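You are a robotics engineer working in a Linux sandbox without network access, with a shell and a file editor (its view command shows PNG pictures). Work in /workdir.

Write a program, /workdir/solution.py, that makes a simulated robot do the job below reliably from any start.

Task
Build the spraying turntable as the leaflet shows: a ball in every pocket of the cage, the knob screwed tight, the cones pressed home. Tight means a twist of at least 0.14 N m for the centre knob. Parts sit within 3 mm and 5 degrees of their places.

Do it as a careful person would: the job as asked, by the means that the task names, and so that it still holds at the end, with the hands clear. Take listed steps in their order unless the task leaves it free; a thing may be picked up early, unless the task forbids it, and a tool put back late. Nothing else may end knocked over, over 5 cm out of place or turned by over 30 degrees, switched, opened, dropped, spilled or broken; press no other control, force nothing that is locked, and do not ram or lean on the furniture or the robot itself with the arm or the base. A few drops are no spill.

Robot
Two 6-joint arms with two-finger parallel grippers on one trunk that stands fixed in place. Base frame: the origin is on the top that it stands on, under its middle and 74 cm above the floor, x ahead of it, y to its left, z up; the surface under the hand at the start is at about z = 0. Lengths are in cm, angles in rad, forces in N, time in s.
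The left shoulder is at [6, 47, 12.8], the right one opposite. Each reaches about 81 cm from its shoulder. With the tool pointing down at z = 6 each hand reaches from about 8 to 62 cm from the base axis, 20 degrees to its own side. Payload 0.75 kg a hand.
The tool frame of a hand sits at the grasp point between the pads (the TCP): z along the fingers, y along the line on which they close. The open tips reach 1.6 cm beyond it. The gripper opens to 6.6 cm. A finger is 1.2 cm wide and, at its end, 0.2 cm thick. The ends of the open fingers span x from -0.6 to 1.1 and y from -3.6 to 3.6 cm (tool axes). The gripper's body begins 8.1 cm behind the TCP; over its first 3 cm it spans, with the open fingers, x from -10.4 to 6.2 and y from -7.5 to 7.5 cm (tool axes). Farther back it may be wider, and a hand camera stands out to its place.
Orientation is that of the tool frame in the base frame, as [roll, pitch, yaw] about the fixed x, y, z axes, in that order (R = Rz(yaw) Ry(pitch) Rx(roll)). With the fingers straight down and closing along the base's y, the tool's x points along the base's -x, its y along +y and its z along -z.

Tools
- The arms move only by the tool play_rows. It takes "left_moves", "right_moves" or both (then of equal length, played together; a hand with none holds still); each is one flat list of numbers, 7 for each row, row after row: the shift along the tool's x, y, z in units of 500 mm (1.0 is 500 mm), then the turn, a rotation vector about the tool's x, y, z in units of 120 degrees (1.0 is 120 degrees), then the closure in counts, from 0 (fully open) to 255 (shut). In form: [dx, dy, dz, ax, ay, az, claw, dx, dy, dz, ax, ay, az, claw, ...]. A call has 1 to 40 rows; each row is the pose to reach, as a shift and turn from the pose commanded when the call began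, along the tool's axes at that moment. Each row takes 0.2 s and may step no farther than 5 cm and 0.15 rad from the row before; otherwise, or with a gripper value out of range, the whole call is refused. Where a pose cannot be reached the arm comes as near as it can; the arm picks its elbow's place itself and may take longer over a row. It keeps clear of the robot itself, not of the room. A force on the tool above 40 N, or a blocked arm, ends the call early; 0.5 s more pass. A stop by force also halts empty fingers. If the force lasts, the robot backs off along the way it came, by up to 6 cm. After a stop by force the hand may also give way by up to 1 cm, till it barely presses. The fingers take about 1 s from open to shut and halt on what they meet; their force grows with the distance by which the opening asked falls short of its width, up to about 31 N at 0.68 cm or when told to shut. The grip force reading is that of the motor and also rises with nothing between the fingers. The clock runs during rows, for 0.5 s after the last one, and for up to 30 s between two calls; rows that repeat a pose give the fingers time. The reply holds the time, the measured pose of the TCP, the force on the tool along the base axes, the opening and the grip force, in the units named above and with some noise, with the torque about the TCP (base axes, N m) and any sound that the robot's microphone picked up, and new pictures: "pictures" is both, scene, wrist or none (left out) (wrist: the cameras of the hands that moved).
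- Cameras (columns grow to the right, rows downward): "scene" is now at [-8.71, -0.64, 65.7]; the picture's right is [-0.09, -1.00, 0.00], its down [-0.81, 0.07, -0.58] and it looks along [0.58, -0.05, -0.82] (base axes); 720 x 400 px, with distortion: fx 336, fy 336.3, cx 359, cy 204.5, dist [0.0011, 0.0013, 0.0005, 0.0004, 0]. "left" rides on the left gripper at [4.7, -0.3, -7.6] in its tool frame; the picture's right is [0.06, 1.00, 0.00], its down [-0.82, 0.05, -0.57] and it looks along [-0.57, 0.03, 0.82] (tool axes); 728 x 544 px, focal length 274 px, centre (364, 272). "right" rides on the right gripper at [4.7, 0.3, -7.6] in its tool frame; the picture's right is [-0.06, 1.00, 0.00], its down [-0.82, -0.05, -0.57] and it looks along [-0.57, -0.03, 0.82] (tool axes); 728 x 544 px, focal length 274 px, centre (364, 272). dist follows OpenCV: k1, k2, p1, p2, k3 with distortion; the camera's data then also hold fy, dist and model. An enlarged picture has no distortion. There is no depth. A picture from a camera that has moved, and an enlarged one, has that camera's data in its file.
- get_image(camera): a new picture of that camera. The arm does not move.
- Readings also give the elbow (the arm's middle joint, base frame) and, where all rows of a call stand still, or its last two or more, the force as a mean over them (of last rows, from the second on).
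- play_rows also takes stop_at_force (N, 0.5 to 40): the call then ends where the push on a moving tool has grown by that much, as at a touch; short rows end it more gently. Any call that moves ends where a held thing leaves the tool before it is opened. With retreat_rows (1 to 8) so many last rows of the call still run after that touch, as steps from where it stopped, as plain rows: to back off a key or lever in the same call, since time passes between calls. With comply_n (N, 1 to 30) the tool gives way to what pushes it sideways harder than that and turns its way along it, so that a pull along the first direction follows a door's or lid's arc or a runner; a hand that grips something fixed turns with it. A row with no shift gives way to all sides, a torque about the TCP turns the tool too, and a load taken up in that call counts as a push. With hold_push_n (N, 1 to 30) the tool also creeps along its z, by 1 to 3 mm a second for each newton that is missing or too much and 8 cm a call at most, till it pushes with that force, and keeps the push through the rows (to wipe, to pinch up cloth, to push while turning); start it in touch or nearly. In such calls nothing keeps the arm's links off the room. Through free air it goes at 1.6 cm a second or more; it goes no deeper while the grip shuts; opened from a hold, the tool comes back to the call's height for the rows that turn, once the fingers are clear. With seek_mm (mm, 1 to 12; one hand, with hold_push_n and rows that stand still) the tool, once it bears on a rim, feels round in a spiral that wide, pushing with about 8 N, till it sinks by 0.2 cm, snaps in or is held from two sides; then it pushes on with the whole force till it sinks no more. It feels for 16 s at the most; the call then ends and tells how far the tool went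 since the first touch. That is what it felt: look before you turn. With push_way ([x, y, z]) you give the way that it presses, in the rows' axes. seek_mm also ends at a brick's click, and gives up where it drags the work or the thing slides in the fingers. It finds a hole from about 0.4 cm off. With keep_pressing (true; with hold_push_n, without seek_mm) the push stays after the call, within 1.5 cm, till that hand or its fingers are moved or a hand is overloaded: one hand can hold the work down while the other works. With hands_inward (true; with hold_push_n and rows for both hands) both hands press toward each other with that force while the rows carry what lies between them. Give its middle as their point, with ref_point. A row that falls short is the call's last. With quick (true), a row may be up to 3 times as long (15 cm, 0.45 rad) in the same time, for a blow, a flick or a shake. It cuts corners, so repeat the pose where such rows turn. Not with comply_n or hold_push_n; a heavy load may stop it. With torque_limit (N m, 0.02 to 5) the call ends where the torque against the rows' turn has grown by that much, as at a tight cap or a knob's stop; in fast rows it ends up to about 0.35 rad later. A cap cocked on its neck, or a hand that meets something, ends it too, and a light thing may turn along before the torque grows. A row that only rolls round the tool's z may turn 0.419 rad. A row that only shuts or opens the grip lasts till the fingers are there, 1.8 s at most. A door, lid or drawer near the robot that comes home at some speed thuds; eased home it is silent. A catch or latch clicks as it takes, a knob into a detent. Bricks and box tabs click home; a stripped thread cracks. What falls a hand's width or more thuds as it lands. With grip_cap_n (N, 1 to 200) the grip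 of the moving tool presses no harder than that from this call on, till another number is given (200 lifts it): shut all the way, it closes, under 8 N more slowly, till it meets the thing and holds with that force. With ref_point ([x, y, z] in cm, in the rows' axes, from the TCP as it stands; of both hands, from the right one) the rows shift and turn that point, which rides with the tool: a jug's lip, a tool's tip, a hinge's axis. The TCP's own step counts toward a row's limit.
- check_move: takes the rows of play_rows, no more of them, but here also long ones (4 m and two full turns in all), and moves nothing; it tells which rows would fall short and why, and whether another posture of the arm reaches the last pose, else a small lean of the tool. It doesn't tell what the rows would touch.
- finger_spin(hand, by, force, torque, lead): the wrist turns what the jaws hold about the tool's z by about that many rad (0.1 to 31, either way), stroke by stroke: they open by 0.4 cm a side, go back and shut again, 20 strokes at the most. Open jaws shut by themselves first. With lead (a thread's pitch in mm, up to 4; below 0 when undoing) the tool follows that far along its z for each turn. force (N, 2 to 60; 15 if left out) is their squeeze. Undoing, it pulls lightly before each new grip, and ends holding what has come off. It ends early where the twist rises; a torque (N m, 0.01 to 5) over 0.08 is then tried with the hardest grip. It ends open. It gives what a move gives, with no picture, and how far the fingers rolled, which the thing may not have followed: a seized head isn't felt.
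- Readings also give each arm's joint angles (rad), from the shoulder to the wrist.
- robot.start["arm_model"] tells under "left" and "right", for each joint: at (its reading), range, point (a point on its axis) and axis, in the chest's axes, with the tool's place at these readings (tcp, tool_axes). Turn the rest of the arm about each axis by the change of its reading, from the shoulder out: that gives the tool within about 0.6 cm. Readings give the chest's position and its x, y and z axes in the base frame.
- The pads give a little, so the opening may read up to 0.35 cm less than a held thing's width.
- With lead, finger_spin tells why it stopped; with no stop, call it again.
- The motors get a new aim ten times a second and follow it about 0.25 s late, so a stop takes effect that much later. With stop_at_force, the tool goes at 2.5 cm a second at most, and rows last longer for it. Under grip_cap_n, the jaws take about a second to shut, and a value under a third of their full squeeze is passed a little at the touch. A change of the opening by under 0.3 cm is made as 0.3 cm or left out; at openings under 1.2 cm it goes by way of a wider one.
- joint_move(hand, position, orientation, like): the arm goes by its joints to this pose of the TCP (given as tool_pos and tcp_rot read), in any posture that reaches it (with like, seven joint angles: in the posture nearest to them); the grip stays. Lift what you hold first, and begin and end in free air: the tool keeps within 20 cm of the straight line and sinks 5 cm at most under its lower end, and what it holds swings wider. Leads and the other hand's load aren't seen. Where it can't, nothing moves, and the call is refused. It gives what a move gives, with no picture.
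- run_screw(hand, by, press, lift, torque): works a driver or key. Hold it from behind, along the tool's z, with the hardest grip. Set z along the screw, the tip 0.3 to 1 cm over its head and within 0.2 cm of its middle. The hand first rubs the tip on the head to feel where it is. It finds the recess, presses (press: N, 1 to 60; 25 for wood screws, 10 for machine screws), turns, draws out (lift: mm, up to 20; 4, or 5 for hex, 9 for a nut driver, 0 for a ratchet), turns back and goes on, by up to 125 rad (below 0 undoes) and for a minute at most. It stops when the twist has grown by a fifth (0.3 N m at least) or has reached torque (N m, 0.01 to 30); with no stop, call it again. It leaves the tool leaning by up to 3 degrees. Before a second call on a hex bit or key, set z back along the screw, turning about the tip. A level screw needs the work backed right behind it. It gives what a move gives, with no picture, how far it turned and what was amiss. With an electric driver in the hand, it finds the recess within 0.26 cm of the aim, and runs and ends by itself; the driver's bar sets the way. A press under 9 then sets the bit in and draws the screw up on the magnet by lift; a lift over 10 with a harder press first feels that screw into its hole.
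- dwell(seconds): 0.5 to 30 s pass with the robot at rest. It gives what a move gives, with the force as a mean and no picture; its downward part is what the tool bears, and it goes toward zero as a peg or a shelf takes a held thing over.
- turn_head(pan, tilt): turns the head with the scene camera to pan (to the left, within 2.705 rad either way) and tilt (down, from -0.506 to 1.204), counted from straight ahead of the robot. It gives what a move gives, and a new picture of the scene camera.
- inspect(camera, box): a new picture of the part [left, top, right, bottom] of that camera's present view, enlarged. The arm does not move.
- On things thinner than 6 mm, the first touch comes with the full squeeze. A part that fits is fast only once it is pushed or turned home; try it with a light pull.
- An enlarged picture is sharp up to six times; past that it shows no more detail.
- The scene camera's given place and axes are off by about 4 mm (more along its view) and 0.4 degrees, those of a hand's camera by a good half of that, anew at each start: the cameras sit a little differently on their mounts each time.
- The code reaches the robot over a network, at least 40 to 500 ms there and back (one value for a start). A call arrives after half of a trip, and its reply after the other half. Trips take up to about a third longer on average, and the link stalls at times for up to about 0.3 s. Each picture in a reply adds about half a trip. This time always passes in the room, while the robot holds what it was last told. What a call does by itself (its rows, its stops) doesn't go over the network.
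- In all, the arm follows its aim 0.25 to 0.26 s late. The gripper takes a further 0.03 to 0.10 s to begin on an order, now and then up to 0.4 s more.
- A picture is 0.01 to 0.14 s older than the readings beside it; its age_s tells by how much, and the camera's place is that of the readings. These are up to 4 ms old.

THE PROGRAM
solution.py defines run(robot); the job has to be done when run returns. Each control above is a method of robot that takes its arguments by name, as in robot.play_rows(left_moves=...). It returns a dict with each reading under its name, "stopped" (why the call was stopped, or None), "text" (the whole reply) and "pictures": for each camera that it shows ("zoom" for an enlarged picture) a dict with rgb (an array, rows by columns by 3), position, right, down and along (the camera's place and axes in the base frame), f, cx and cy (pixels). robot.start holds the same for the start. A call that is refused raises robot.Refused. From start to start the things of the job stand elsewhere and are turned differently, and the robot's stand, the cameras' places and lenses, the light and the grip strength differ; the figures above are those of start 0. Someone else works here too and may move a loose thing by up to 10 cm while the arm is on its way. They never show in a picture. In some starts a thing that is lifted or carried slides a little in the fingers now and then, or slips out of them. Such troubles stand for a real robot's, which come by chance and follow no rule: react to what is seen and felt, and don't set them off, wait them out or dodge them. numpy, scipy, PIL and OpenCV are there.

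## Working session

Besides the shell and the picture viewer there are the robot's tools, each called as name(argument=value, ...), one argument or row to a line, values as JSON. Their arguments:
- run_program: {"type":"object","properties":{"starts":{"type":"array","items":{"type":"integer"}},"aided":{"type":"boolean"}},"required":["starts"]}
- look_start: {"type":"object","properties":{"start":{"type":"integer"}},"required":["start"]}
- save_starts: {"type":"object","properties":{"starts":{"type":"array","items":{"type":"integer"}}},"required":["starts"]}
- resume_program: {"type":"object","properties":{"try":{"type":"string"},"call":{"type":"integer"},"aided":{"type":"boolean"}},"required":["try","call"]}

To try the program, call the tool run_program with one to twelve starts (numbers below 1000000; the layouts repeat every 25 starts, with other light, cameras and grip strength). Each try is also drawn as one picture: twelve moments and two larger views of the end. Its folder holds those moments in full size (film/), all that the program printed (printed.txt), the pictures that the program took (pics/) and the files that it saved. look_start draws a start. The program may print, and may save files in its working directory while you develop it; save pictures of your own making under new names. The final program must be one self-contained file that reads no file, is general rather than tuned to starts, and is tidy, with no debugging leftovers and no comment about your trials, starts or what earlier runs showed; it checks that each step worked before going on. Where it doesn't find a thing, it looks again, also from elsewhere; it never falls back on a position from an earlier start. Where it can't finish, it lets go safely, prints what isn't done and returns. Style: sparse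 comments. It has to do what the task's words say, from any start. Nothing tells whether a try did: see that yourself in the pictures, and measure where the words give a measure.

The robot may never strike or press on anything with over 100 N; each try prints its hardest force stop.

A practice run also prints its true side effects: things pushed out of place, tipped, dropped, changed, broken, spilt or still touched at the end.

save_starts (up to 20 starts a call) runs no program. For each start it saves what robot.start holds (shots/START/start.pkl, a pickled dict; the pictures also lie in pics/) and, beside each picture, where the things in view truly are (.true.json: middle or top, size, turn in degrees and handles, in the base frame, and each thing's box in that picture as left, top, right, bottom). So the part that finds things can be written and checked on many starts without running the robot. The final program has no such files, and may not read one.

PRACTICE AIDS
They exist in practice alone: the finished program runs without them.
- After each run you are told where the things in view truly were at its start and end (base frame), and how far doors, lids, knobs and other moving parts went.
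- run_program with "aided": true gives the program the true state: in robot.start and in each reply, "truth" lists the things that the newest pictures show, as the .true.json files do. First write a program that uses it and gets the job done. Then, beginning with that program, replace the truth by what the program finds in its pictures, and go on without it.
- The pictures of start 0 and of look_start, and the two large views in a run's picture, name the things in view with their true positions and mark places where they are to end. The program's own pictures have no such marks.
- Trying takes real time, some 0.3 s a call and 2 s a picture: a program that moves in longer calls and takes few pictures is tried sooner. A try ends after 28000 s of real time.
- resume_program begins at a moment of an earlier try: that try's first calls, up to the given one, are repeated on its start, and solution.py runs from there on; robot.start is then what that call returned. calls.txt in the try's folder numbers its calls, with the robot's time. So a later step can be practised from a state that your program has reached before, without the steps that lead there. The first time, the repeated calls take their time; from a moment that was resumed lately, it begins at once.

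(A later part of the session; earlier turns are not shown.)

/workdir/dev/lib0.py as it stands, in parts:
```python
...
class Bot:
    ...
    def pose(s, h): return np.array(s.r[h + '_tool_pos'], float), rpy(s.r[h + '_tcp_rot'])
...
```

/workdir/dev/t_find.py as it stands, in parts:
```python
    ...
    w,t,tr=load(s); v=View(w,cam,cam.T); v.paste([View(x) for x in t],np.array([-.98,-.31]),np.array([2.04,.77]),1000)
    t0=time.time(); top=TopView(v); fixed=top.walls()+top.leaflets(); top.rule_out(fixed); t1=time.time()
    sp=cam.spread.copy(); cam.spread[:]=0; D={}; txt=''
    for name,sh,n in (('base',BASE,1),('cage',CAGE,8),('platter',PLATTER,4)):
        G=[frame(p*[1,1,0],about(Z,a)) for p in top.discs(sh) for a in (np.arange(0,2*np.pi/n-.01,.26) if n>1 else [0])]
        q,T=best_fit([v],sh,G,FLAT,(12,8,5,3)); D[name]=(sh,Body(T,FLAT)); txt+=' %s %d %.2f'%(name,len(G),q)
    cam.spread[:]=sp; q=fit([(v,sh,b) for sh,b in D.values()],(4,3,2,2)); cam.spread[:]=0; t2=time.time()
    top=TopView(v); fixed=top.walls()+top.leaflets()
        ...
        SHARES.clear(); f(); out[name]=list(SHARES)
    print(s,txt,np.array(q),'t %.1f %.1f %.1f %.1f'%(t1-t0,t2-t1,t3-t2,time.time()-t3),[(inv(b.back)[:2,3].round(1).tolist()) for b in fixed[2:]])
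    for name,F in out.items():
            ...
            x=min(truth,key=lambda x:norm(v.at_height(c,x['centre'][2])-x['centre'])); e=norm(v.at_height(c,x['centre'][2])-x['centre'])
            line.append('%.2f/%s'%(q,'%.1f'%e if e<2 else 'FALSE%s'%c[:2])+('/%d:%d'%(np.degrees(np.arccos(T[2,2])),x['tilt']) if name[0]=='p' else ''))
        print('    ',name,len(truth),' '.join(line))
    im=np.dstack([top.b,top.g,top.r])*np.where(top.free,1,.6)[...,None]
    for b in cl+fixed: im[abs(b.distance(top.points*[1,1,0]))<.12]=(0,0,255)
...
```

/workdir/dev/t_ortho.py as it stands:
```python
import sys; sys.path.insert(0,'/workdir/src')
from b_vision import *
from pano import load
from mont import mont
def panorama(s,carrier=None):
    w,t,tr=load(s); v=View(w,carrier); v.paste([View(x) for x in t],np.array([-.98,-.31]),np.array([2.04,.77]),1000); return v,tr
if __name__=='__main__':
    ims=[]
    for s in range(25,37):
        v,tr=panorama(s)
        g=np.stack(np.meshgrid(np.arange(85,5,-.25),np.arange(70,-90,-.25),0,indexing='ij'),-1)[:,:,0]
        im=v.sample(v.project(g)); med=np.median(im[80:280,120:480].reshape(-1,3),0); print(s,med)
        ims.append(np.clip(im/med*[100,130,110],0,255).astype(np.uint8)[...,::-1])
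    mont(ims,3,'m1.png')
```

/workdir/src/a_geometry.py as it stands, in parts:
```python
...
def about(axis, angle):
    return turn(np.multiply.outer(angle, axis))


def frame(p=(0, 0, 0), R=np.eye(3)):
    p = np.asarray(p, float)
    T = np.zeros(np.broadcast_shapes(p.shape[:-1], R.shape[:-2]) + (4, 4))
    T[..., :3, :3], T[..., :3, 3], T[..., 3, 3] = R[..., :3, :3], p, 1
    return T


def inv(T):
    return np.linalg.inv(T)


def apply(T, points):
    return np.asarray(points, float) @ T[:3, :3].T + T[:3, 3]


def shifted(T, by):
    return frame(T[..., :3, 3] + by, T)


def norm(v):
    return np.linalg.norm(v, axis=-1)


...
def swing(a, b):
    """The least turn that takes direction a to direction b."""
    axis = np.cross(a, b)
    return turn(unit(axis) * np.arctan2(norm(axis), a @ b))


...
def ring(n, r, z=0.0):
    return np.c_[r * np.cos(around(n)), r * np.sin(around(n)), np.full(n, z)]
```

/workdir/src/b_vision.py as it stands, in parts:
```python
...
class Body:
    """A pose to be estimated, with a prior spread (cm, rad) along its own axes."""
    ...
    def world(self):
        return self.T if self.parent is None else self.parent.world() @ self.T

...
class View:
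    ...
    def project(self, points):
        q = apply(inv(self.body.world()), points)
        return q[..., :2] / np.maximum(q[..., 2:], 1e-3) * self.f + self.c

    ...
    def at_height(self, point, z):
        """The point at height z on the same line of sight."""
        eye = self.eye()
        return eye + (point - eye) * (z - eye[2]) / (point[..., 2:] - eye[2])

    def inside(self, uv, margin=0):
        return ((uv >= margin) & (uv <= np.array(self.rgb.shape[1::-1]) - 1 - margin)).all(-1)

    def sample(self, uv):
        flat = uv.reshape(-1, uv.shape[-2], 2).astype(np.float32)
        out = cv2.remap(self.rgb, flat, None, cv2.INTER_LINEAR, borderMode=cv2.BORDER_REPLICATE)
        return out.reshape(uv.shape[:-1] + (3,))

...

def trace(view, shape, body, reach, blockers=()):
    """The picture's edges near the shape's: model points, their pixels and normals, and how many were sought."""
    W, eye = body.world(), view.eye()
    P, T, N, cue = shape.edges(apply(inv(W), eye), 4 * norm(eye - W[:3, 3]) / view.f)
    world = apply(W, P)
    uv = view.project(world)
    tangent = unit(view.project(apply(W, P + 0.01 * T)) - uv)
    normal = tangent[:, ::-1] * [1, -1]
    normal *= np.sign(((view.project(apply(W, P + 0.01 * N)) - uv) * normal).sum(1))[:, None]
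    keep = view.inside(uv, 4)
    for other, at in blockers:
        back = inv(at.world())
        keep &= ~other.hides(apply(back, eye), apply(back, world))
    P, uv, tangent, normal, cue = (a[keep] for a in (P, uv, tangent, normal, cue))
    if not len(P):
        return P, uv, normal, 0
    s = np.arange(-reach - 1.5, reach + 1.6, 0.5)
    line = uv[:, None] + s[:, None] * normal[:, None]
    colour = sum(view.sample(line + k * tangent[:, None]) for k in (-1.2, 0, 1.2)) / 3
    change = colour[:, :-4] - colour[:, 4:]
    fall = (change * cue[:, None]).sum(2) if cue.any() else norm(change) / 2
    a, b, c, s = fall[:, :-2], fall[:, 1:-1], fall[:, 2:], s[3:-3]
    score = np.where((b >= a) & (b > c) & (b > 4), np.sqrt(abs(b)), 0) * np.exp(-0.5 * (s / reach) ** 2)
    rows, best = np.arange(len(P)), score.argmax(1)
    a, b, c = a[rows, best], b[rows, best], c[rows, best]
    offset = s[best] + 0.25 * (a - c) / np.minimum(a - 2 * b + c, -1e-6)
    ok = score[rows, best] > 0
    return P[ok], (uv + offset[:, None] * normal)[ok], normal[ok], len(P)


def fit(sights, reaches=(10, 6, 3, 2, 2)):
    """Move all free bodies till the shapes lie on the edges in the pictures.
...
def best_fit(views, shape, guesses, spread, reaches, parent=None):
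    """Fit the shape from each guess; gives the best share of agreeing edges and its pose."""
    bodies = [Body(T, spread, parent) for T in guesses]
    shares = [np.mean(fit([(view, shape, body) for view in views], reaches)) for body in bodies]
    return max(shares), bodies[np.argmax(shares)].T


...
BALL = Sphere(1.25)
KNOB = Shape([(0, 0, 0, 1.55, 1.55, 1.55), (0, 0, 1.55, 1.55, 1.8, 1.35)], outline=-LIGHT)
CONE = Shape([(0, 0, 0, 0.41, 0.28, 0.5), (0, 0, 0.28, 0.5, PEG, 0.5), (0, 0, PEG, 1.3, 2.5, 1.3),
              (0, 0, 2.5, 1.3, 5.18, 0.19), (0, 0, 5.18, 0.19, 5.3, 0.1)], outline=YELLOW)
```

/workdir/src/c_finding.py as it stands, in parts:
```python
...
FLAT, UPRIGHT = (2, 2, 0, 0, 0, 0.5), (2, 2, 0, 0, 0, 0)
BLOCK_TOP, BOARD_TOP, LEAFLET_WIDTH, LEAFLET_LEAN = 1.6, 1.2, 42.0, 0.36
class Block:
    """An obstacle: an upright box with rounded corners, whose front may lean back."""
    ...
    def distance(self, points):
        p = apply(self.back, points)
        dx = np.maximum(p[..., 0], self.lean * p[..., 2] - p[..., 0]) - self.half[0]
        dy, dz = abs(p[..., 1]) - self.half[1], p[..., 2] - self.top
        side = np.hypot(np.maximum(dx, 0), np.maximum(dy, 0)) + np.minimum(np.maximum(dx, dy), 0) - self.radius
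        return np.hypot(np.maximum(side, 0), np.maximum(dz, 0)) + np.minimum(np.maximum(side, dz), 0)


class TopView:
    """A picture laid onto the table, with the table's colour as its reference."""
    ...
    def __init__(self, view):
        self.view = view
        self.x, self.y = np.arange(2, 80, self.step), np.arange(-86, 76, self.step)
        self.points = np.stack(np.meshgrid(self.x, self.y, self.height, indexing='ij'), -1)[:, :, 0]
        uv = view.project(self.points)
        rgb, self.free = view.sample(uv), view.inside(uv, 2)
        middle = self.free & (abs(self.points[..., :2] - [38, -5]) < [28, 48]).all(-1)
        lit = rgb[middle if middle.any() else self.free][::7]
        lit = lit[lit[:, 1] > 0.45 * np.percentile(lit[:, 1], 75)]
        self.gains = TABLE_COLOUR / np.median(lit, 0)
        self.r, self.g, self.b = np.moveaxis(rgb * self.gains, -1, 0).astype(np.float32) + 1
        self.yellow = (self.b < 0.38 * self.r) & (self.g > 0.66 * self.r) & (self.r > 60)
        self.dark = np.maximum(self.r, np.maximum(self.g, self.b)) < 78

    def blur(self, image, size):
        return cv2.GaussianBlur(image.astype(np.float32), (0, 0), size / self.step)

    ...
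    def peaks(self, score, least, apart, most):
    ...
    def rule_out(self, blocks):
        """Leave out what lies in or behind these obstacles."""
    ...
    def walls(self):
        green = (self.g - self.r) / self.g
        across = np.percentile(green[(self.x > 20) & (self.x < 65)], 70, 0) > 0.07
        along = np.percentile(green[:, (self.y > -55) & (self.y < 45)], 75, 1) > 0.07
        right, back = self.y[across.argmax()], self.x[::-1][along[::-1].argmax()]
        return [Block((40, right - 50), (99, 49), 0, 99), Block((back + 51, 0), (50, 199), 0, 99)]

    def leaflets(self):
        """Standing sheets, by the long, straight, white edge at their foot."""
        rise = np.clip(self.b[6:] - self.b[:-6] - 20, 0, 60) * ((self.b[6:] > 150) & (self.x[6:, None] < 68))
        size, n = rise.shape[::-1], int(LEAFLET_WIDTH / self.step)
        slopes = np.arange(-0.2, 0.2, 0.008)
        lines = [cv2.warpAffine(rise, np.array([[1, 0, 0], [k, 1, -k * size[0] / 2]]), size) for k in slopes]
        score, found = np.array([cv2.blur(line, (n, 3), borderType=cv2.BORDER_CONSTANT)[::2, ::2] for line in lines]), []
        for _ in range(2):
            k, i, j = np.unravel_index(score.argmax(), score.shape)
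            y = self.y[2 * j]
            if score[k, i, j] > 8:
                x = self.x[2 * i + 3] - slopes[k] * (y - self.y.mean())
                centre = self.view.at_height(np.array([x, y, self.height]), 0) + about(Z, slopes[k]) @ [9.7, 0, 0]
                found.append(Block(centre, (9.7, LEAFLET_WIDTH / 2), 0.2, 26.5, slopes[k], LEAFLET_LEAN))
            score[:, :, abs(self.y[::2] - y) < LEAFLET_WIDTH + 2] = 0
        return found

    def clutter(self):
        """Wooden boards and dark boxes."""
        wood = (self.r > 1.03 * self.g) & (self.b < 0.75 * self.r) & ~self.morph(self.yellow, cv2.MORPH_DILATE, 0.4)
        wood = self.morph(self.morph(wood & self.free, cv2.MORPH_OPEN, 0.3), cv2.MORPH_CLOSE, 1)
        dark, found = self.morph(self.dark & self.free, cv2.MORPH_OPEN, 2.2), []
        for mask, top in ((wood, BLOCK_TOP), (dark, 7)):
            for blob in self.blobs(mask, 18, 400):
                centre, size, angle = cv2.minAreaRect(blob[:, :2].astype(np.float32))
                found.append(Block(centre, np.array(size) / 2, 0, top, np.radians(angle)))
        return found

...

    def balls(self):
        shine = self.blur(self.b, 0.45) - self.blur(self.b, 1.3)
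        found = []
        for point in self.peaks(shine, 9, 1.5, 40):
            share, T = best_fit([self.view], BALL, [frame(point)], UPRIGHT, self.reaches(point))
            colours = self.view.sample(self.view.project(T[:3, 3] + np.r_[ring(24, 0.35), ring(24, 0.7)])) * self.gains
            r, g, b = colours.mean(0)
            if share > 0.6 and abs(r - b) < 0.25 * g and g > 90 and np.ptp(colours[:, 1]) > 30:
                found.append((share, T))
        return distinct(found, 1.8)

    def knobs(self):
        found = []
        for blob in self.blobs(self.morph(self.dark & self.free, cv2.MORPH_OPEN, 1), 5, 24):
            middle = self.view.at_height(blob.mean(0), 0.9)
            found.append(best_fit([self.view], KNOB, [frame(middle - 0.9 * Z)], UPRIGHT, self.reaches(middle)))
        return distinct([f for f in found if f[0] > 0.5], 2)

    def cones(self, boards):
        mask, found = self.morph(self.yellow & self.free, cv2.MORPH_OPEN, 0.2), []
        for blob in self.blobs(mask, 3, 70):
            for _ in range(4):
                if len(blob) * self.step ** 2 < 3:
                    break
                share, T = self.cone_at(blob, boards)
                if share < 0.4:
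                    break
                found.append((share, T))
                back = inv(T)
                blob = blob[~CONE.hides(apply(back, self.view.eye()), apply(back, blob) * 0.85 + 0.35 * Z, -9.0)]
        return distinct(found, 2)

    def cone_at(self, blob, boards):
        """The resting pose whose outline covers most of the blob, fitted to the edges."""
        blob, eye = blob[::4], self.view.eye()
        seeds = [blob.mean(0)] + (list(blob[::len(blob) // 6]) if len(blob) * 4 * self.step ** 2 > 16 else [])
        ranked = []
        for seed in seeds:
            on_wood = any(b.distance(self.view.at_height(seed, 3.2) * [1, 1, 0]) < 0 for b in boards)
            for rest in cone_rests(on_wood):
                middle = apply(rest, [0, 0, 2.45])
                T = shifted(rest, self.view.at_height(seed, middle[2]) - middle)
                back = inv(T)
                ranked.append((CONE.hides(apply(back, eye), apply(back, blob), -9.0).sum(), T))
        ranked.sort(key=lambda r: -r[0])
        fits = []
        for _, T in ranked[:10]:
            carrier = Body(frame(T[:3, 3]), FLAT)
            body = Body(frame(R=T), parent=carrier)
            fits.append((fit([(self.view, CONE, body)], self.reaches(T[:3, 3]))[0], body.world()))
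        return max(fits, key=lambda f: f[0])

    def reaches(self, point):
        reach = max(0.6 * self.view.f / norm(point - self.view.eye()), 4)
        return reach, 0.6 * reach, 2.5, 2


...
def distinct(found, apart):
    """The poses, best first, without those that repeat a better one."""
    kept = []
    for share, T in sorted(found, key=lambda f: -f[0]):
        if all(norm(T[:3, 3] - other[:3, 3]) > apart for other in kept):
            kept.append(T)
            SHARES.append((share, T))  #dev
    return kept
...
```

View /workdir/dev/m1.png

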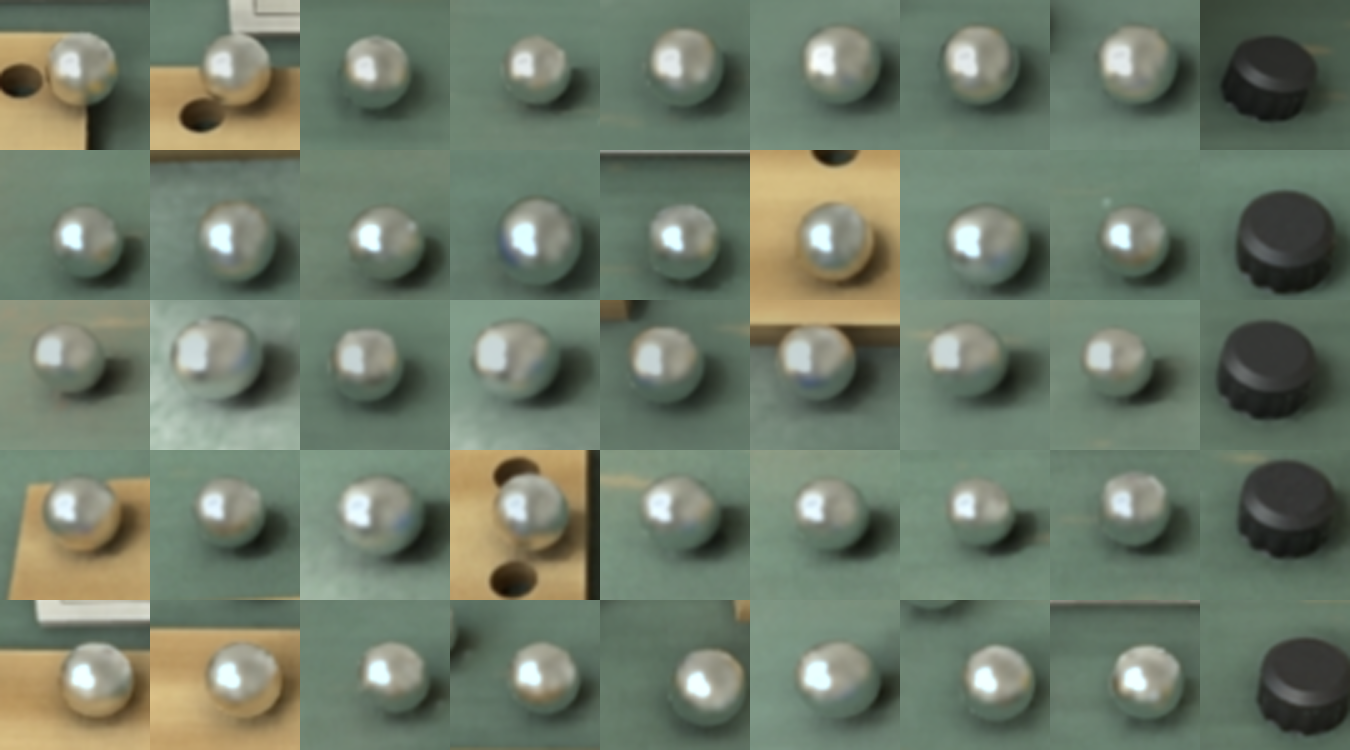

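```bash
cd /workdir/src; python3 - <<'EOF'
import re
s=open('b_vision.py').read()
s=s.replace('''def trace(view, shape, body, reach, blockers=()):
    """The picture's edges near the shape's: model points, their pixels and normals, and how many were sought."""
    W, eye''','''def outline(view, shape, body, blockers=()):
    """The shape's visible edge points, with their pixels, tangents, normals and cues."""
    W, eye''')
s=s.replace('''    P, uv, tangent, normal, cue = (a[keep] for a in (P, uv, tangent, normal, cue))
    if not len(P):''','''    return [a[keep] for a in (P, uv, tangent, normal, cue)]


def slide(view, shape, T, span):
    """Try the outline at every place within span across the line of sight; gives the best score and pose."""
    _, uv, tangent, normal, cue = (a[::1 + len(a) // 90] for a in outline(view, shape, Body(T)))
    if len(uv) < 12:
        return 0.0, T
    C = view.body.world()
    scale = view.f / apply(inv(C), T[:3, 3])[2]
    steps = np.linspace(-span, span, 2 * min(int(span * scale), 24) + 1) * scale
    shifts = np.stack(np.meshgrid(steps, steps), -1).reshape(-1, 2)
    at, gap = uv + shifts[:, None], max(1.2, steps[1] - steps[0])
    across, along = (view.sample(at - gap * d) - view.sample(at + gap * d) for d in (normal, tangent))
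    fall = np.maximum((across * cue).sum(2), 0) if cue.any() else norm(across) / 2
    score = (fall / (fall + norm(along) + 4)).mean(1)
    return score.max(), shifted(T, C[:3, :2] @ shifts[score.argmax()] / scale)


def trace(view, shape, body, reach, blockers=()):
    """The picture's edges near the shape's: model points, their pixels and normals, and how many were sought."""
    P, uv, tangent, normal, cue = outline(view, shape, body, blockers)
    if not len(P):''')
open('b_vision.py','w').write(s)
s=open('c_finding.py').read()
s=s.replace("self.dark = np.maximum(self.r, np.maximum(self.g, self.b)) < 78","self.dark = self.blur(np.maximum(self.g, np.maximum(self.r, self.b)), 0.3) < 76")
a=s.index("    def balls(self):"); b=s.index("    def knobs")
s=s[:a]+'''    def balls(self):
        shine = self.blur(self.b, 0.45) - self.blur(self.b, 1.3)
        found = []
        for point in self.peaks(shine, 12, 1.5, 30):
            score, T = slide(self.view, BALL, frame(point), 1.0)
            T = frame(self.view.at_height(T[:3, 3], BALL.radius))
            colours = self.view.sample(self.view.project(T[:3, 3] + np.r_[ring(24, 0.35), ring(24, 0.7)])) * self.gains
            r, g, b = colours.mean(0)
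            DBG.append((score,T,r,g,b,np.ptp(colours[:, 1]),shine[np.argmin(abs(self.x-point[0])),np.argmin(abs(self.y-point[1]))]))  #dev
            if score > 0.3 and abs(r - b) < 0.25 * g and g > 90 and np.ptp(colours[:, 1]) > 30:
                found.append((score, T))
        return distinct(found, 1.8)

'''+s[b:]+"DBG = []  #dev\n"
s=s.replace("rise = np.clip(self.b[6:] - self.b[:-6] - 20, 0, 60) * ((self.b[6:] > 150) & (self.x[6:, None] < 68))","white = self.free[6:] & (self.b[6:] > 150) & (abs(self.x[6:, None] - 54) < 14)\n        rise = np.clip(self.b[6:] - self.b[:-6] - 20, 0, 60) * white")
s=s.replace("        size, n = rise.shape[::-1]","        rise = rise.astype(np.float32)\n        size, n = rise.shape[::-1]")
open('c_finding.py','w').write(s)
EOF
cd ../dev; python3 - <<'EOF'
s=open('t_find.py').read()
s=s.replace("top=TopView(v); fixed=top.walls()+top.leaflets(); top.rule_out(fixed)","top=TopView(v); fixed=top.walls(); top.rule_out(fixed); fixed+=top.leaflets(); top.rule_out(fixed[2:])")
s=s.replace("top=TopView(v); fixed=top.walls()+top.leaflets()\n","top=TopView(v); fixed=top.walls(); top.rule_out(fixed); fixed+=top.leaflets()\n")
s=s.replace("np.arccos(T[2,2])","np.arccos(np.clip(T[2,2],-1,1))")
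s=s.replace("txt+=' %s %d %.2f'%(name,len(G),q)","txt+=' %s %.2f'%(name[0],q)+(str([g[:2,3] for g in G]) if q<.2 else '')")
s=s.replace("    im=np.dstack","""    tb=[x for x in tr if x['name']=='steel ball']; E=[min(norm(v.at_height(d[1][:3,3],x['centre'][2])-x['centre']) for x in tb) for d in DBG]
    ok=np.array([[d[0],*d[2:]] for d,e in zip(DBG,E) if e<1.3]); print('     true min',ok.min(0),' false',[(np.r_[d[0],d[2:],d[1][:2,3]]).round(2).tolist() for d,e in zip(DBG,E) if e>=1.3 and d[0]>.33 and abs(d[2]-d[4])<.25*d[3]]); DBG.clear()
    im=np.dstack""")
open('t_find.py','w').write(s)
EOF
python3 t_find.py $(seq 25 36) | grep -v "paint cone"
```

```text
25  b 0.05[array([26.75, -6.88]), array([ 11.38, -45.  ]), array([ 4.88, 52.5 ])] c 0.83 p 0.88 [0.04 0.9  0.88] t 0.5 0.6 0.5 0.4 [[59.9, -6.6], [59.8, 55.8]]
     steel ball 8 0.67/0.8 0.65/0.7 0.65/0.7 0.64/0.7 0.63/0.7 0.58/0.7 0.53/0.8 0.48/0.7 0.48/FALSE[31.03 64.12] 0.41/FALSE[51.19 68.7 ] 0.38/FALSE[50.82 58.97] 0.38/FALSE[30.85 66.93] 0.36/FALSE[ 50.07 -26.13] 0.35/FALSE[50.93 -1.27] 0.34/FALSE[ 52.71 -26.91] 0.33/FALSE[23.59 67.85] 0.30/FALSE[ 57.22 -29.52]
     centre knob 1 0.91/0.7
     true min [  0.48 169.83 176.49 169.99 112.07  62.24]  false [[0.38, 250.01, 258.87, 250.0, 34.25, 66.63, 50.82, 58.97], [0.41, 188.36, 194.43, 187.75, 51.52, 54.17, 31.09, 64.02], [0.48, 185.88, 191.84, 185.2, 54.66, 48.36, 31.03, 64.12], [0.38, 175.85, 181.62, 175.31, 86.22, 46.07, 30.94, 64.87], [0.38, 144.2, 147.75, 140.23, 96.91, 44.48, 30.85, 66.93], [0.47, 258.13, 267.81, 259.4, 8.09, 43.41, 51.69, 70.65], [0.34, 213.78, 218.41, 205.34, 30.49, 43.05, 52.71, -26.91], [0.41, 203.24, 184.88, 166.31, 174.44, 41.21, 51.19, 68.7], [0.34, 162.54, 167.38, 159.33, 102.68, 39.62, 50.94, -0.13], [0.35, 152.04, 156.85, 149.85,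 98.75, 38.22, 50.94, -1.26], [0.43, 258.73, 268.58, 260.63, 9.65, 38.18, 51.69, 65.73], [0.35, 152.26, 157.06, 150.04, 98.35, 37.92, 50.93, -1.27], [0.36, 204.15, 207.96, 195.34, 41.59, 37.68, 50.07, -26.13], [0.35, 209.52, 218.87, 210.98, 21.0, 37.52, 21.85, 65.11]]
26  b 0.04[array([ 32.25, -11.  ]), array([ 4.12, 52.38]), array([  7.88, -50.62])] c 0.56 p 0.55 [0.04 0.87 0.9 ] t 0.4 0.6 0.5 0.4 [[65.8, -6.3], [65.7, 56.0]]
     steel ball 8 0.62/1.0 0.61/1.0 0.59/1.0 0.58/0.9 0.56/FALSE[33.25 75.9 ] 0.56/1.1 0.54/0.9 0.53/0.9 0.53/0.9 0.52/FALSE[31.78 73.45] 0.50/FALSE[36.55 60.05] 0.40/FALSE[27.47 58.26] 0.40/FALSE[30.61 71.13] 0.38/FALSE[33.69 59.43] 0.38/FALSE[36.43 62.45] 0.37/FALSE[56.46 64.09] 0.35/FALSE[55.45 54.12]
     centre knob 1 
     true min [  0.53 164.93 167.06 154.37  95.26  52.69]  false [[0.35, 237.5, 241.82, 229.04, 68.1, 62.57, 55.45, 54.12], [0.56, 153.76, 155.86, 146.38, 183.9, 52.44, 33.25, 75.9], [0.4, 172.72, 177.99, 169.58, 157.14, 51.89, 30.61, 71.13], [0.42, 184.58, 189.05, 180.58, 39.79, 48.5, 36.65, 59.48], [0.52, 130.84, 134.08, 129.1, 93.31, 41.34, 31.78, 73.45], [0.47, 258.2, 264.23, 255.31, 3.97, 41.32, 57.22, 66.55], [0.38, 118.0, 121.01, 115.77, 81.5, 41.02, 33.69, 59.43], [0.5, 179.21, 183.63, 175.43, 48.09, 40.85, 36.55, 60.05], [0.37, 196.06, 175.7, 158.19, 182.6, 40.26, 56.46, 64.09], [0.38, 166.43, 168.6, 157.23, 25.78, 38.15, 34.57, 62.16], [0.38, 143.34, 145.78, 137.26, 78.16, 37.79, 36.43, 62.45], [0.4, 191.8, 197.0, 184.48, 113.97, 37.37, 27.47, 58.26], [0.37, 181.48, 183.85, 171.47, 12.45, 36.86, 31.92, 62.2]]
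27  b 0.79 c 0.93 p 0.68 [0.88 0.9  0.9 ] t 0.5 0.6 0.5 0.4 [[65.2, -11.8], [64.9, 55.9]]
     steel ball 8 0.69/0.6 0.64/0.6 0.61/0.5 0.60/0.5 0.60/0.6 0.54/FALSE[31.25 73.43] 0.54/0.5 0.52/FALSE[32.46 75.32] 0.52/0.5 0.50/0.7 0.48/FALSE[35.95 59.39] 0.41/FALSE[29.81 70.28] 0.39/FALSE[35.73 61.99] 0.37/FALSE[54.95 53.7 ] 0.36/FALSE[33.54 59.13] 0.33/FALSE[29.69 58.16]
     centre knob 1 
     true min [  0.5  172.42 176.02 164.29  94.12  56.34]  false [[0.37, 240.32, 247.38, 231.61, 40.11, 60.69, 54.95, 53.7], [0.52, 122.94, 124.12, 114.6, 201.53, 53.85, 32.46, 75.32], [0.41, 141.73, 149.52, 140.51, 177.23, 51.57, 29.81, 70.28], [0.39, 169.71, 174.1, 165.97, 44.66, 50.83, 36.06, 58.94], [0.54, 107.3, 110.71, 105.6, 104.62, 43.77, 31.25, 73.43], [0.48, 162.29, 166.81, 159.18, 49.6, 43.69, 35.95, 59.39], [0.33, 176.34, 178.4, 165.68, 27.11, 42.39, 32.69, 61.89], [0.37, 165.95, 167.92, 156.08, 30.51, 42.24, 34.19, 62.01], [0.38, 156.16, 160.72, 153.21, 63.44, 41.38, 35.95, 60.05], [0.36, 103.04, 105.87, 100.75, 83.31, 41.33, 33.54, 59.13], [0.39, 133.78, 136.11, 127.27, 66.94, 39.63, 35.73, 61.99], [0.36, 178.35, 180.77, 167.75, 14.1, 38.74, 30.87, 61.74], [0.43, 256.41, 266.52, 253.19, 5.79, 37.64, 56.72, 60.67]]
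28  b 0.57 c 0.92 p 0.37 [0.88 0.92 0.92] t 0.4 0.6 0.5 0.4 [[64.7, -0.8], [53.3, 49.9]]
     steel ball 8 0.61/0.4 0.59/0.4 0.57/0.3 0.53/0.3 0.52/0.3 0.48/FALSE[35.68 70.34] 0.47/FALSE[26.46 70.15] 0.46/0.2 0.42/FALSE[ 75.47 -25.04] 0.38/FALSE[35.58 72.81] 0.32/FALSE[ 57.91 -21.31] 0.32/FALSE[ 66.92 -23.5 ]
     centre knob 1 
     true min [  0.46 146.9  153.23 144.81 124.08  45.96]  false [[0.47, 179.71, 184.28, 168.09, 139.34, 53.72, 26.46, 70.15], [0.37, 177.38, 181.93, 173.43, 39.63, 43.22, 35.79, 70.03], [0.43, 178.82, 184.47, 169.94, 119.21, 39.74, 26.55, 68.6], [0.42, 182.03, 188.39, 178.2, 78.17, 38.28, 75.47, -25.04], [0.38, 178.78, 181.78, 170.19, 24.66, 37.52, 33.96, 73.19], [0.48, 173.42, 177.79, 169.42, 44.13, 37.16, 35.68, 70.34], [0.38, 144.85, 147.34, 138.62, 81.55, 36.52, 35.58, 72.81]]
29  b 0.87 c 0.80 p 0.92 [0.87 0.86 0.91] t 0.4 0.6 0.5 0.4 [[59.6, -16.0], [59.4, 56.0]]
     steel ball 8 0.62/0.0 0.61/0.1 0.56/0.2 0.55/0.2 0.54/0.2 0.52/0.0 0.50/0.2 0.50/FALSE[25.2  68.15] 0.48/0.2 0.48/FALSE[30.08 54.31] 0.40/FALSE[29.81 57.14] 0.40/FALSE[25.85 70.57] 0.39/FALSE[50.3  53.89] 0.38/FALSE[24.17 65.95] 0.38/FALSE[ 67.94 -42.5 ] 0.38/FALSE[50.3  59.17] 0.36/FALSE[27.64 53.99] 0.35/FALSE[49.7  49.29] 0.33/FALSE[25.83 53.99]
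     centre knob 1 
     true min [  0.48 156.34 169.69 165.53 151.07  62.31]  false [[0.35, 224.79, 235.37, 224.31, 50.67, 60.06, 49.7, 49.29], [0.45, 165.46, 172.55, 167.17, 42.52, 50.91, 30.08, 54.09], [0.38, 145.3, 153.67, 148.21, 166.37, 47.72, 24.17, 65.95], [0.36, 134.22, 138.87, 134.04, 93.59, 45.12, 27.64, 53.99], [0.48, 164.9, 171.93, 166.45, 42.86, 44.93, 30.08, 54.31], [0.4, 131.59, 135.13, 127.86, 61.9, 43.19, 29.81, 57.14], [0.42, 242.3, 261.85, 252.92, 4.82, 42.54, 50.81, 56.18], [0.48, 242.36, 263.53, 254.3, 6.11, 40.74, 50.81, 61.46], [0.35, 160.87, 164.9, 155.02, 23.24, 40.15, 27.92, 57.12], [0.36, 172.99, 177.69, 166.34, 11.16, 39.48, 25.48, 56.95], [0.4, 104.1, 107.78, 99.51, 132.22, 39.04, 25.85, 70.57], [0.39, 177.25, 159.35, 140.35, 175.52, 38.44, 50.3, 53.89], [0.38, 179.75, 164.01, 145.5, 178.0, 37.96, 50.3, 59.17], [0.5, 122.62, 128.75, 127.25, 104.15, 37.79, 25.2, 68.15], [0.38, 180.12, 185.56, 173.31, 112.2, 37.57, 67.94, -42.5]]
30  b 0.49 c 0.82 p 0.41 [0.86 0.96 0.87] t 0.4 0.6 0.5 0.4 [[64.2, -2.5], [64.1, 55.6]]
     steel ball 8 0.67/0.4 0.66/0.6 0.64/0.8 0.64/0.4 0.62/0.6 0.60/0.4 0.56/0.5 0.51/0.2 0.46/FALSE[26.48 70.38] 0.46/FALSE[35.75 70.02] 0.39/FALSE[26.59 68.04] 0.38/FALSE[55.97 74.23] 0.37/FALSE[35.68 72.4 ] 0.36/FALSE[55.85 68.78] 0.34/FALSE[54.96  3.01] 0.34/FALSE[54.58 63.78]
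     centre knob 1 
     true min [  0.51 173.55 183.11 177.46 129.87  66.96]  false [[0.34, 228.12, 254.56, 254.39, 47.79, 74.07, 54.58, 63.78], [0.46, 236.35, 271.63, 277.77, 3.83, 62.88, 56.47, 76.32], [0.39, 232.53, 259.74, 257.41, 47.79, 61.93, 26.59, 68.04], [0.39, 228.6, 240.66, 237.05, 49.71, 60.34, 36.37, 70.02], [0.43, 222.8, 247.99, 245.68, 154.37, 59.48, 26.48, 69.59], [0.46, 216.57, 219.58, 212.47, 61.04, 57.21, 35.75, 70.02], [0.46, 229.66, 257.22, 255.37, 147.33, 52.48, 26.48, 70.38], [0.37, 165.85, 167.13, 158.85, 133.28, 50.15, 35.68, 72.4], [0.35, 194.89, 179.46, 163.86, 171.18, 48.46, 55.97, 69.0], [0.38, 197.14, 183.21, 168.15, 169.89, 47.64, 55.97, 74.23], [0.34, 175.31, 180.22, 171.0, 121.54, 45.12, 54.96, 3.01], [0.36, 192.34, 174.68, 157.8, 168.75, 44.34, 55.85, 68.78], [0.37, 194.66, 177.11, 160.51, 170.24, 43.77, 55.98, 74.17], [0.33, 155.94, 159.84, 152.62, 117.62, 42.94, 55.22, 1.78], [0.36, 236.53, 271.31, 276.45, 3.95, 41.69, 56.11, 65.98]]
31  b 0.89 c 0.89 p 0.92 [0.88 0.89 0.92] t 0.4 0.6 0.5 0.4 [[65.4, -0.3], [53.0, 49.9]]
     steel ball 8 0.65/0.5 0.59/0.6 0.58/0.5 0.57/0.3 0.56/0.5 0.54/0.4 0.52/0.3 0.47/FALSE[35.56 70.59] 0.45/FALSE[26.43 69.74] 0.35/FALSE[55.96  4.51] 0.35/FALSE[ 56.08 -20.6 ] 0.35/FALSE[ 25.36 -28.84]
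     centre knob 1 
     true min [  0.52 161.14 166.14 153.44 117.74  51.57]  false [[0.42, 180.12, 182.96, 173.38, 47.32, 40.92, 35.56, 70.1], [0.35, 227.33, 233.47, 222.11, 17.21, 37.2, 24.85, -18.18], [0.35, 196.33, 201.92, 191.07, 180.73, 36.15, 25.36, -28.84], [0.35, 196.17, 196.8, 181.0, 43.05, 35.71, 56.08, -20.6], [0.47, 178.01, 180.89, 171.33, 47.64, 34.46, 35.56, 70.59], [0.35, 151.88, 153.3, 142.26, 99.64, 34.46, 55.96, 4.51], [0.45, 175.47, 176.39, 157.74, 141.32, 34.24, 26.43, 69.74]]
32  b 0.53 c 0.80 p 0.92 [0.88 0.91 0.93] t 0.4 0.6 0.5 0.4 [[65.6, -1.4], [53.3, 49.9]]
     steel ball 8 0.66/0.6 0.58/0.5 0.57/0.6 0.57/0.4 0.49/0.4 0.43/FALSE[26.71 68.54] 0.42/FALSE[35.8  70.09] 0.37/FALSE[56.47  3.74] 0.35/FALSE[ 21.98 -31.5 ] 0.35/FALSE[ 58.54 -21.93] 0.32/FALSE[ 22.27 -34.08] 0.31/FALSE[ 68.58 -24.31]
     centre knob 1 
     true min [  0.49 155.62 157.08 144.45 124.44  40.77]  false [[0.35, 203.39, 200.53, 183.42, 40.62, 42.57, 58.54, -21.93], [0.42, 168.17, 170.12, 161.02, 41.89, 37.97, 35.8, 70.09], [0.37, 152.24, 153.08, 143.13, 104.88, 36.49, 56.47, 3.74], [0.43, 185.58, 185.56, 164.82, 97.01, 35.73, 26.71, 68.54], [0.35, 214.77, 217.85, 206.62, 66.16, 35.57, 21.98, -31.5]]
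33  b 0.87 c 0.96 p 0.91 [0.87 0.89 0.91] t 0.4 0.6 0.5 0.4 [[65.0, 0.1], [53.4, 49.8]]
     steel ball 8 0.62/0.5 0.60/0.5 0.60/0.6 0.54/0.7 0.45/FALSE[43.21 68.21] 0.44/FALSE[26.93 68.57] 0.44/FALSE[73.87 23.82] 0.43/FALSE[ 74.31 -23.72] 0.41/FALSE[43.39 55.33] 0.41/FALSE[36.15 70.27] 0.36/FALSE[55.96  5.55] 0.33/FALSE[ 18.31 -29.64]
     centre knob 1 
     true min [  0.54 153.86 158.78 151.02  94.12  39.13]  false [[0.43, 183.0, 193.43, 185.71, 111.59, 45.95, 74.31, -23.72], [0.41, 195.11, 202.55, 152.53, 87.25, 41.06, 43.39, 55.33], [0.45, 176.94, 179.97, 133.54, 114.4, 40.0, 43.21, 68.21], [0.37, 174.53, 176.74, 166.04, 22.93, 35.54, 34.37, 73.42], [0.41, 169.82, 173.04, 166.24, 39.25, 35.54, 36.15, 70.27], [0.36, 141.28, 146.53, 139.11, 97.33, 35.43, 55.96, 5.55], [0.44, 190.62, 192.43, 176.1, 78.18, 33.45, 26.93, 68.57], [0.44, 154.76, 162.61, 160.13, 153.76, 33.28, 73.87, 23.82], [0.34, 156.67, 163.94, 155.72, 93.2, 33.25, 55.97, 3.77]]
34  b 0.87 c 0.92 p 0.87 [0.86 0.94 0.9 ] t 0.4 0.6 0.5 0.4 [[64.7, -2.6], [64.4, 55.7]]
     steel ball 8 0.66/0.3 0.65/0.4 0.62/0.3 0.59/0.3 0.58/0.4 0.54/0.1 0.53/0.4 0.51/0.2 0.47/FALSE[35.88 69.99] 0.43/FALSE[26.69 68.06] 0.39/FALSE[55.97 74.23] 0.38/FALSE[55.97 69.01] 0.37/FALSE[35.7 72.6] 0.36/FALSE[55.47  2.08] 0.35/FALSE[ 55.96 -22.68]
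     centre knob 1 0.89/0.4
     true min [  0.51 169.7  174.16 165.56 104.01  57.21]  false [[0.35, 237.48, 244.4, 243.28, 19.02, 64.27, 55.34, 64.26], [0.44, 242.36, 249.38, 250.63, 2.6, 53.76, 56.46, 76.59], [0.39, 190.36, 194.5, 188.25, 52.46, 49.28, 35.68, 69.6], [0.42, 219.78, 225.64, 215.78, 102.38, 45.05, 26.66, 68.06], [0.38, 196.41, 173.1, 158.64, 145.71, 43.9, 55.97, 69.01], [0.43, 219.89, 225.73, 215.95, 104.3, 43.81, 26.69, 68.06], [0.47, 194.3, 198.68, 192.63, 48.29, 42.73, 35.88, 69.99], [0.39, 196.55, 173.33, 158.85, 147.19, 42.7, 55.97, 74.23], [0.38, 192.9, 167.09, 151.31, 146.94, 39.47, 55.97, 68.93], [0.36, 158.95, 162.38, 154.91, 102.52, 39.22, 55.47, 2.08], [0.37, 152.68, 154.72, 147.27, 88.21, 38.84, 35.7, 72.6], [0.35, 212.32, 213.95, 199.9, 41.23, 38.23, 55.96, -22.68], [0.39, 196.78, 173.77, 159.4, 146.43, 38.04, 55.97, 74.25]]
35  b 0.53 c 0.94 p 0.59 [0.88 0.92 0.92] t 0.4 0.6 0.6 0.4 [[64.7, -0.5], [53.3, 50.2]]
     steel ball 8 0.65/0.7 0.65/0.7 0.62/0.7 0.59/0.6 0.57/0.8 0.54/0.6 0.48/FALSE[35.78 70.73] 0.42/FALSE[26.55 68.77] 0.36/FALSE[55.72  4.06] 0.34/FALSE[ 55.46 -20.46] 0.31/FALSE[ 66.82 -23.02]
     centre knob 1 0.93/0.6
     true min [  0.54 175.38 177.03 165.85 105.57  56.93]  false [[0.4, 174.41, 177.73, 170.71, 40.99, 41.64, 35.78, 70.41], [0.35, 154.14, 157.29, 149.16, 105.27, 38.99, 55.59, 4.47], [0.42, 189.3, 193.41, 179.46, 96.9, 37.78, 26.55, 68.77], [0.34, 159.72, 163.1, 154.36, 106.67, 37.42, 55.58, 5.42], [0.36, 143.53, 146.92, 139.72, 104.1, 37.29, 55.72, 4.06], [0.34, 197.85, 197.75, 182.66, 47.24, 37.03, 55.46, -20.46], [0.48, 173.17, 176.72, 169.68, 41.33, 36.24, 35.78, 70.73], [0.38, 163.89, 167.04, 160.1, 71.65, 34.87, 35.67, 71.58]]
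36  b 0.87 c 0.81 p 0.88 [0.86 0.94 0.89] t 0.4 0.6 0.5 0.4 [[65.0, -0.8], [64.6, 55.6]]
     steel ball 8 0.61/0.5 0.61/0.5 0.60/0.4 0.59/0.6 0.55/0.5 0.54/0.6 0.52/0.5 0.50/0.6 0.47/FALSE[26.97 70.21] 0.46/FALSE[36.15 69.98] 0.45/FALSE[27.06 68.12] 0.40/FALSE[56.22 68.78] 0.40/FALSE[56.22 73.91] 0.38/FALSE[35.88 72.5 ] 0.37/FALSE[55.84  4.57] 0.36/FALSE[55.71 62.55] 0.35/FALSE[ 67.06 -23.52]
     centre knob 1 
     true min [  0.5  163.86 171.28 164.28 111.69  60.47]  false [[0.47, 228.84, 236.48, 225.74, 55.02, 77.88, 26.97, 70.21], [0.36, 135.79, 142.67, 134.18, 174.28, 64.31, 55.71, 62.55], [0.48, 232.84, 241.97, 232.1, 22.28, 51.96, 27.2, 70.37], [0.42, 190.84, 195.44, 188.84, 42.38, 50.95, 35.96, 69.43], [0.45, 223.78, 231.63, 221.75, 129.52, 49.19, 27.06, 68.12], [0.47, 225.0, 251.52, 257.42, 4.02, 48.09, 56.85, 76.18], [0.46, 195.36, 200.16, 194.05, 52.44, 47.77, 36.15, 69.98], [0.38, 167.37, 169.76, 159.1, 19.09, 47.38, 29.81, 71.92], [0.35, 219.58, 224.53, 213.36, 34.28, 47.17, 67.06, -23.52], [0.39, 225.39, 232.97, 222.4, 70.7, 46.05, 27.09, 67.78], [0.4, 188.42, 174.24, 161.46, 151.16, 43.4, 56.22, 68.78], [0.37, 160.15, 164.05, 156.99, 111.31, 41.62, 55.84, 4.57], [0.38, 151.07, 153.72, 145.49, 73.61, 41.09, 35.88, 72.5], [0.36, 159.38, 163.26, 156.28, 111.15, 40.19, 55.84, 4.53], [0.4, 185.79, 169.94, 155.96, 156.42, 40.03, 56.22, 73.91]]
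```

```bash
cd /workdir/src; python3 - <<'EOF'
s=open('c_finding.py').read()
a=s.index("    def leaflets(self):"); b=s.index("    def clutter")
s=s[:a]+'''    def leaflets(self):
        """Standing sheets, by the long, straight, white edge at their foot."""
        n, slopes, found = int(LEAFLET_WIDTH / self.step), np.arange(-0.2, 0.2, 0.008), []
        white = (self.b[6:] > 150) & (self.b[6:] > 0.85 * self.r[6:]) & (abs(self.x[6:, None] - 54) < 14)
        rise = (np.clip(self.b[6:] - self.b[:-6] - 20, 0, 60) * white - 20) * self.view.inside(self.view.project(self.points[6:]))
        rise, ys = np.pad(rise.astype(np.float32), ((0, 0), (0, n // 2))), self.y[0] + self.step * np.arange(0, len(self.y) + n // 2, 2)
        lines = (cv2.warpAffine(rise, np.array([[1, 0, 0], [k, 1, k * self.y[0] / self.step]]), rise.shape[::-1]) for k in slopes)
        score = np.array([cv2.blur(line, (n, 3), borderType=cv2.BORDER_CONSTANT)[::2, ::2] for line in lines])
        for _ in range(2):
            k, i, j = np.unravel_index(score.argmax(), score.shape)
            if score[k, i, j] > 5:
                foot = self.view.at_height(np.array([self.x[2 * i + 3] - slopes[k] * ys[j], ys[j], self.height]), 0)
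                found.append(Block(foot + about(Z, slopes[k]) @ [9.7, 0, 0], (9.7, LEAFLET_WIDTH / 2), 0.3, 26.5, slopes[k], LEAFLET_LEAN))
            score[:, :, abs(ys - ys[j]) < LEAFLET_WIDTH + 2] = 0
        return found

'''+s[b:]
a=s.index("    def balls(self):"); b=s.index("    def cones")
s=s[:a]+'''    def balls(self):
        """Bright spots with a round, grey body about them."""
        (xx, xy), (_, yy) = (np.gradient(d, self.step) for d in np.gradient(self.blur(self.b, 0.55), self.step))
        found = []
        for point in self.peaks(-(xx + yy) / 2 - np.hypot((xx - yy) / 2, xy), 15, 1.5, 40):
            score, T = slide(self.view, BALL, frame(point), 1.0)
            T = frame(self.view.at_height(T[:3, 3], BALL.radius))
            colours = self.view.sample(self.view.project(T[:3, 3] + np.r_[ring(24, 0.35), ring(24, 0.7)])) * self.gains
            r, g, b = colours.mean(0)
            if score > 0.38 and abs(r - b) < 0.22 * g and g > 100 and np.ptp(colours[:, 1]) > 0.35 * g:
                found.append((score, T))
        return distinct(found, 1.8)

    def knobs(self):
        found = []
        for point in self.peaks(self.blur(self.dark, 0.8) - self.blur(self.dark, 2.5), 0.25, 3, 6):
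            _, T = slide(self.view, KNOB, frame(self.view.at_height(point, 0.9) - 0.9 * Z), 1.0)
            found.append(best_fit([self.view], KNOB, [frame(self.view.at_height(T[:3, 3], 0))], UPRIGHT, (3, 2, 2)))
        return distinct([f for f in found if f[0] > 0.45], 2)

'''+s[b:]
s=s.replace("DBG = []  #dev\n","")
s=s.replace('''        fits = []
        for _, T in ranked[:10]:''','''        fits = []
        for _, T in ranked[:10] + [r for r in ranked if r[1][2, 2] > 0.9][:1]:''')
s=s.replace('''            fits.append((fit([(self.view, CONE, body)], self.reaches(T[:3, 3]))[0], body.world()))''','''            share, T = fit([(self.view, CONE, body)], self.reaches(T[:3, 3]))[0], body.world()
            middle = apply(T, [0, 0, 1.75])
            on_wood = any(b.distance(middle * [1, 1, 0]) < 0 for b in boards)
            fits.append((share + 0.06 * (T[2, 2] > 0.9) - 0.2 * (on_wood != (middle[2] > 2)), T))''')
open('c_finding.py','w').write(s)
EOF
cd ../dev; python3 - <<'EOF'
s=open('t_find.py').read()
s=s.replace("q,T=best_fit([v],sh,G,FLAT,(12,8,5,3)); D[name]=(sh,Body(T,FLAT))","q,T=best_fit([v],sh,G,(2,2,1,.01,.01,.5),(12,8,5,3)); D[name]=(sh,Body(frame(T[:3,3]*[1,1,0],swing(T[:3,2],Z)@T[:3,:3]),FLAT))")
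s=s.replace("(4,3,2,2)); cam","(10,6,3,2,2)); cam")
a=s.index("    tb=["); b=s.index("    im=np.dstack"); s=s[:a]+s[b:]
s=s.replace("line.append('%.2f/%s'%(q,'%.1f'%e if e<2 else 'FALSE%s'%c[:2])","line.append('%d%s'%(100*q,'' if e<2 else 'F%s'%c[:2].astype(int))")
s=s.replace("print('    ',name,len(truth),' '.join(line))","print(' |',' '.join(line),end='')")
s=s.replace("    im=np.dstack","    print()\n    im=np.dstack")
s=s.replace("print(s,txt,np.array(q),'t %.1f %.1f %.1f %.1f'%(t1-t0,t2-t1,t3-t2,time.time()-t3),[(inv(b.back)[:2,3].round(1).tolist()) for b in fixed[2:]])","print(s,'%.2f'%min(q),[(inv(b.back)[:2,3].astype(int).tolist()) for b in fixed[2:]],end='')")
open('t_find.py','w').write(s)
EOF
rm m1.png; python3 t_find.py $(seq 25 36); ls m1.png
```

```text
25 0.87 [[59, -6], [60, 78]] | 67 65 65 64 63 58 52 48 | 90 | 100/89:90 98/112:112 96/89:90 94/89:90
26 0.86 [[65, -6], [65, 75]] | 62 61 59 58F[33 75] 58 55 55 53 52 40F[30 71] 39F[27 58] |  | 100/89:90 98/89:90 96/89:90 96/112:112
27 0.88 [[65, -11], [65, 74]] | 69 63 61 60 59 56F[31 73] 55 52F[32 75] 51 50 42F[26 57] 40F[29 70] 38F[35 62] | 85 | 100/0:0 100/89:90 98/89:90 97/89:90
28 0.88 [[64, 0], [64, 85]] | 61 58 57 55 52 51 48 45 42F[26 68] | 85 | 96/112:90 96/89:90 96/112:112 94/89:90
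29 0.86 [[59, -16], [59, 69]] | 62 62 56 54 54 52 50 50F[25 71] 49F[25 68] 47 38F[24 66] 38F[29 57] | 95 | 100/112:112 100/89:90 98/89:90 94/89:90
30 0.86 [[64, -2], [65, 84]] | 66 65 64 62 61 58 56 51 47F[26 70] 39F[26 68] | 92 | 100/89:90 100/89:90 100/89:90 86/112:112
31 0.88 [[65, 0], [64, 85]] | 65 59 57 56 55 53 51 49 44F[26 69] | 85 | 100/89:90 100/89:90 98/89:90 98/112:112
32 0.88 [[65, -1], [64, 85]] | 66 62 57 56 55 52 52 49 44F[26 68] 40F[ 55 -22] 38F[57  7] | 95 | 106/0:0 100/89:90 100/89:90 98/89:90
33 0.88 [[65, 0], [65, 85]] | 61 60 59 57 55 55 48 46 44F[26 68] 38F[36 72] 38F[57  9] | 90 | 104/0:0 104/0:0 100/89:90 98/89:90
34 0.86 [[64, -2], [65, 84]] | 65 64 61 59 58 53 53 52 44F[26 68] | 88 | 100/89:90 97/89:90 96/89:90 95/112:112
35 0.88 [[64, 0], [64, 85]] | 65 63 62 59 56 55 53 52 43F[26 69] | 92 | 106/0:0 100/89:90 100/89:90 98/89:90
36 0.87 [[64, 0], [65, 84]] | 60 60 59 59 53 52 51 50 43F[27 68] | 87 | 100/112:112 100/89:90 98/89:90 96/89:90
m1.png
```

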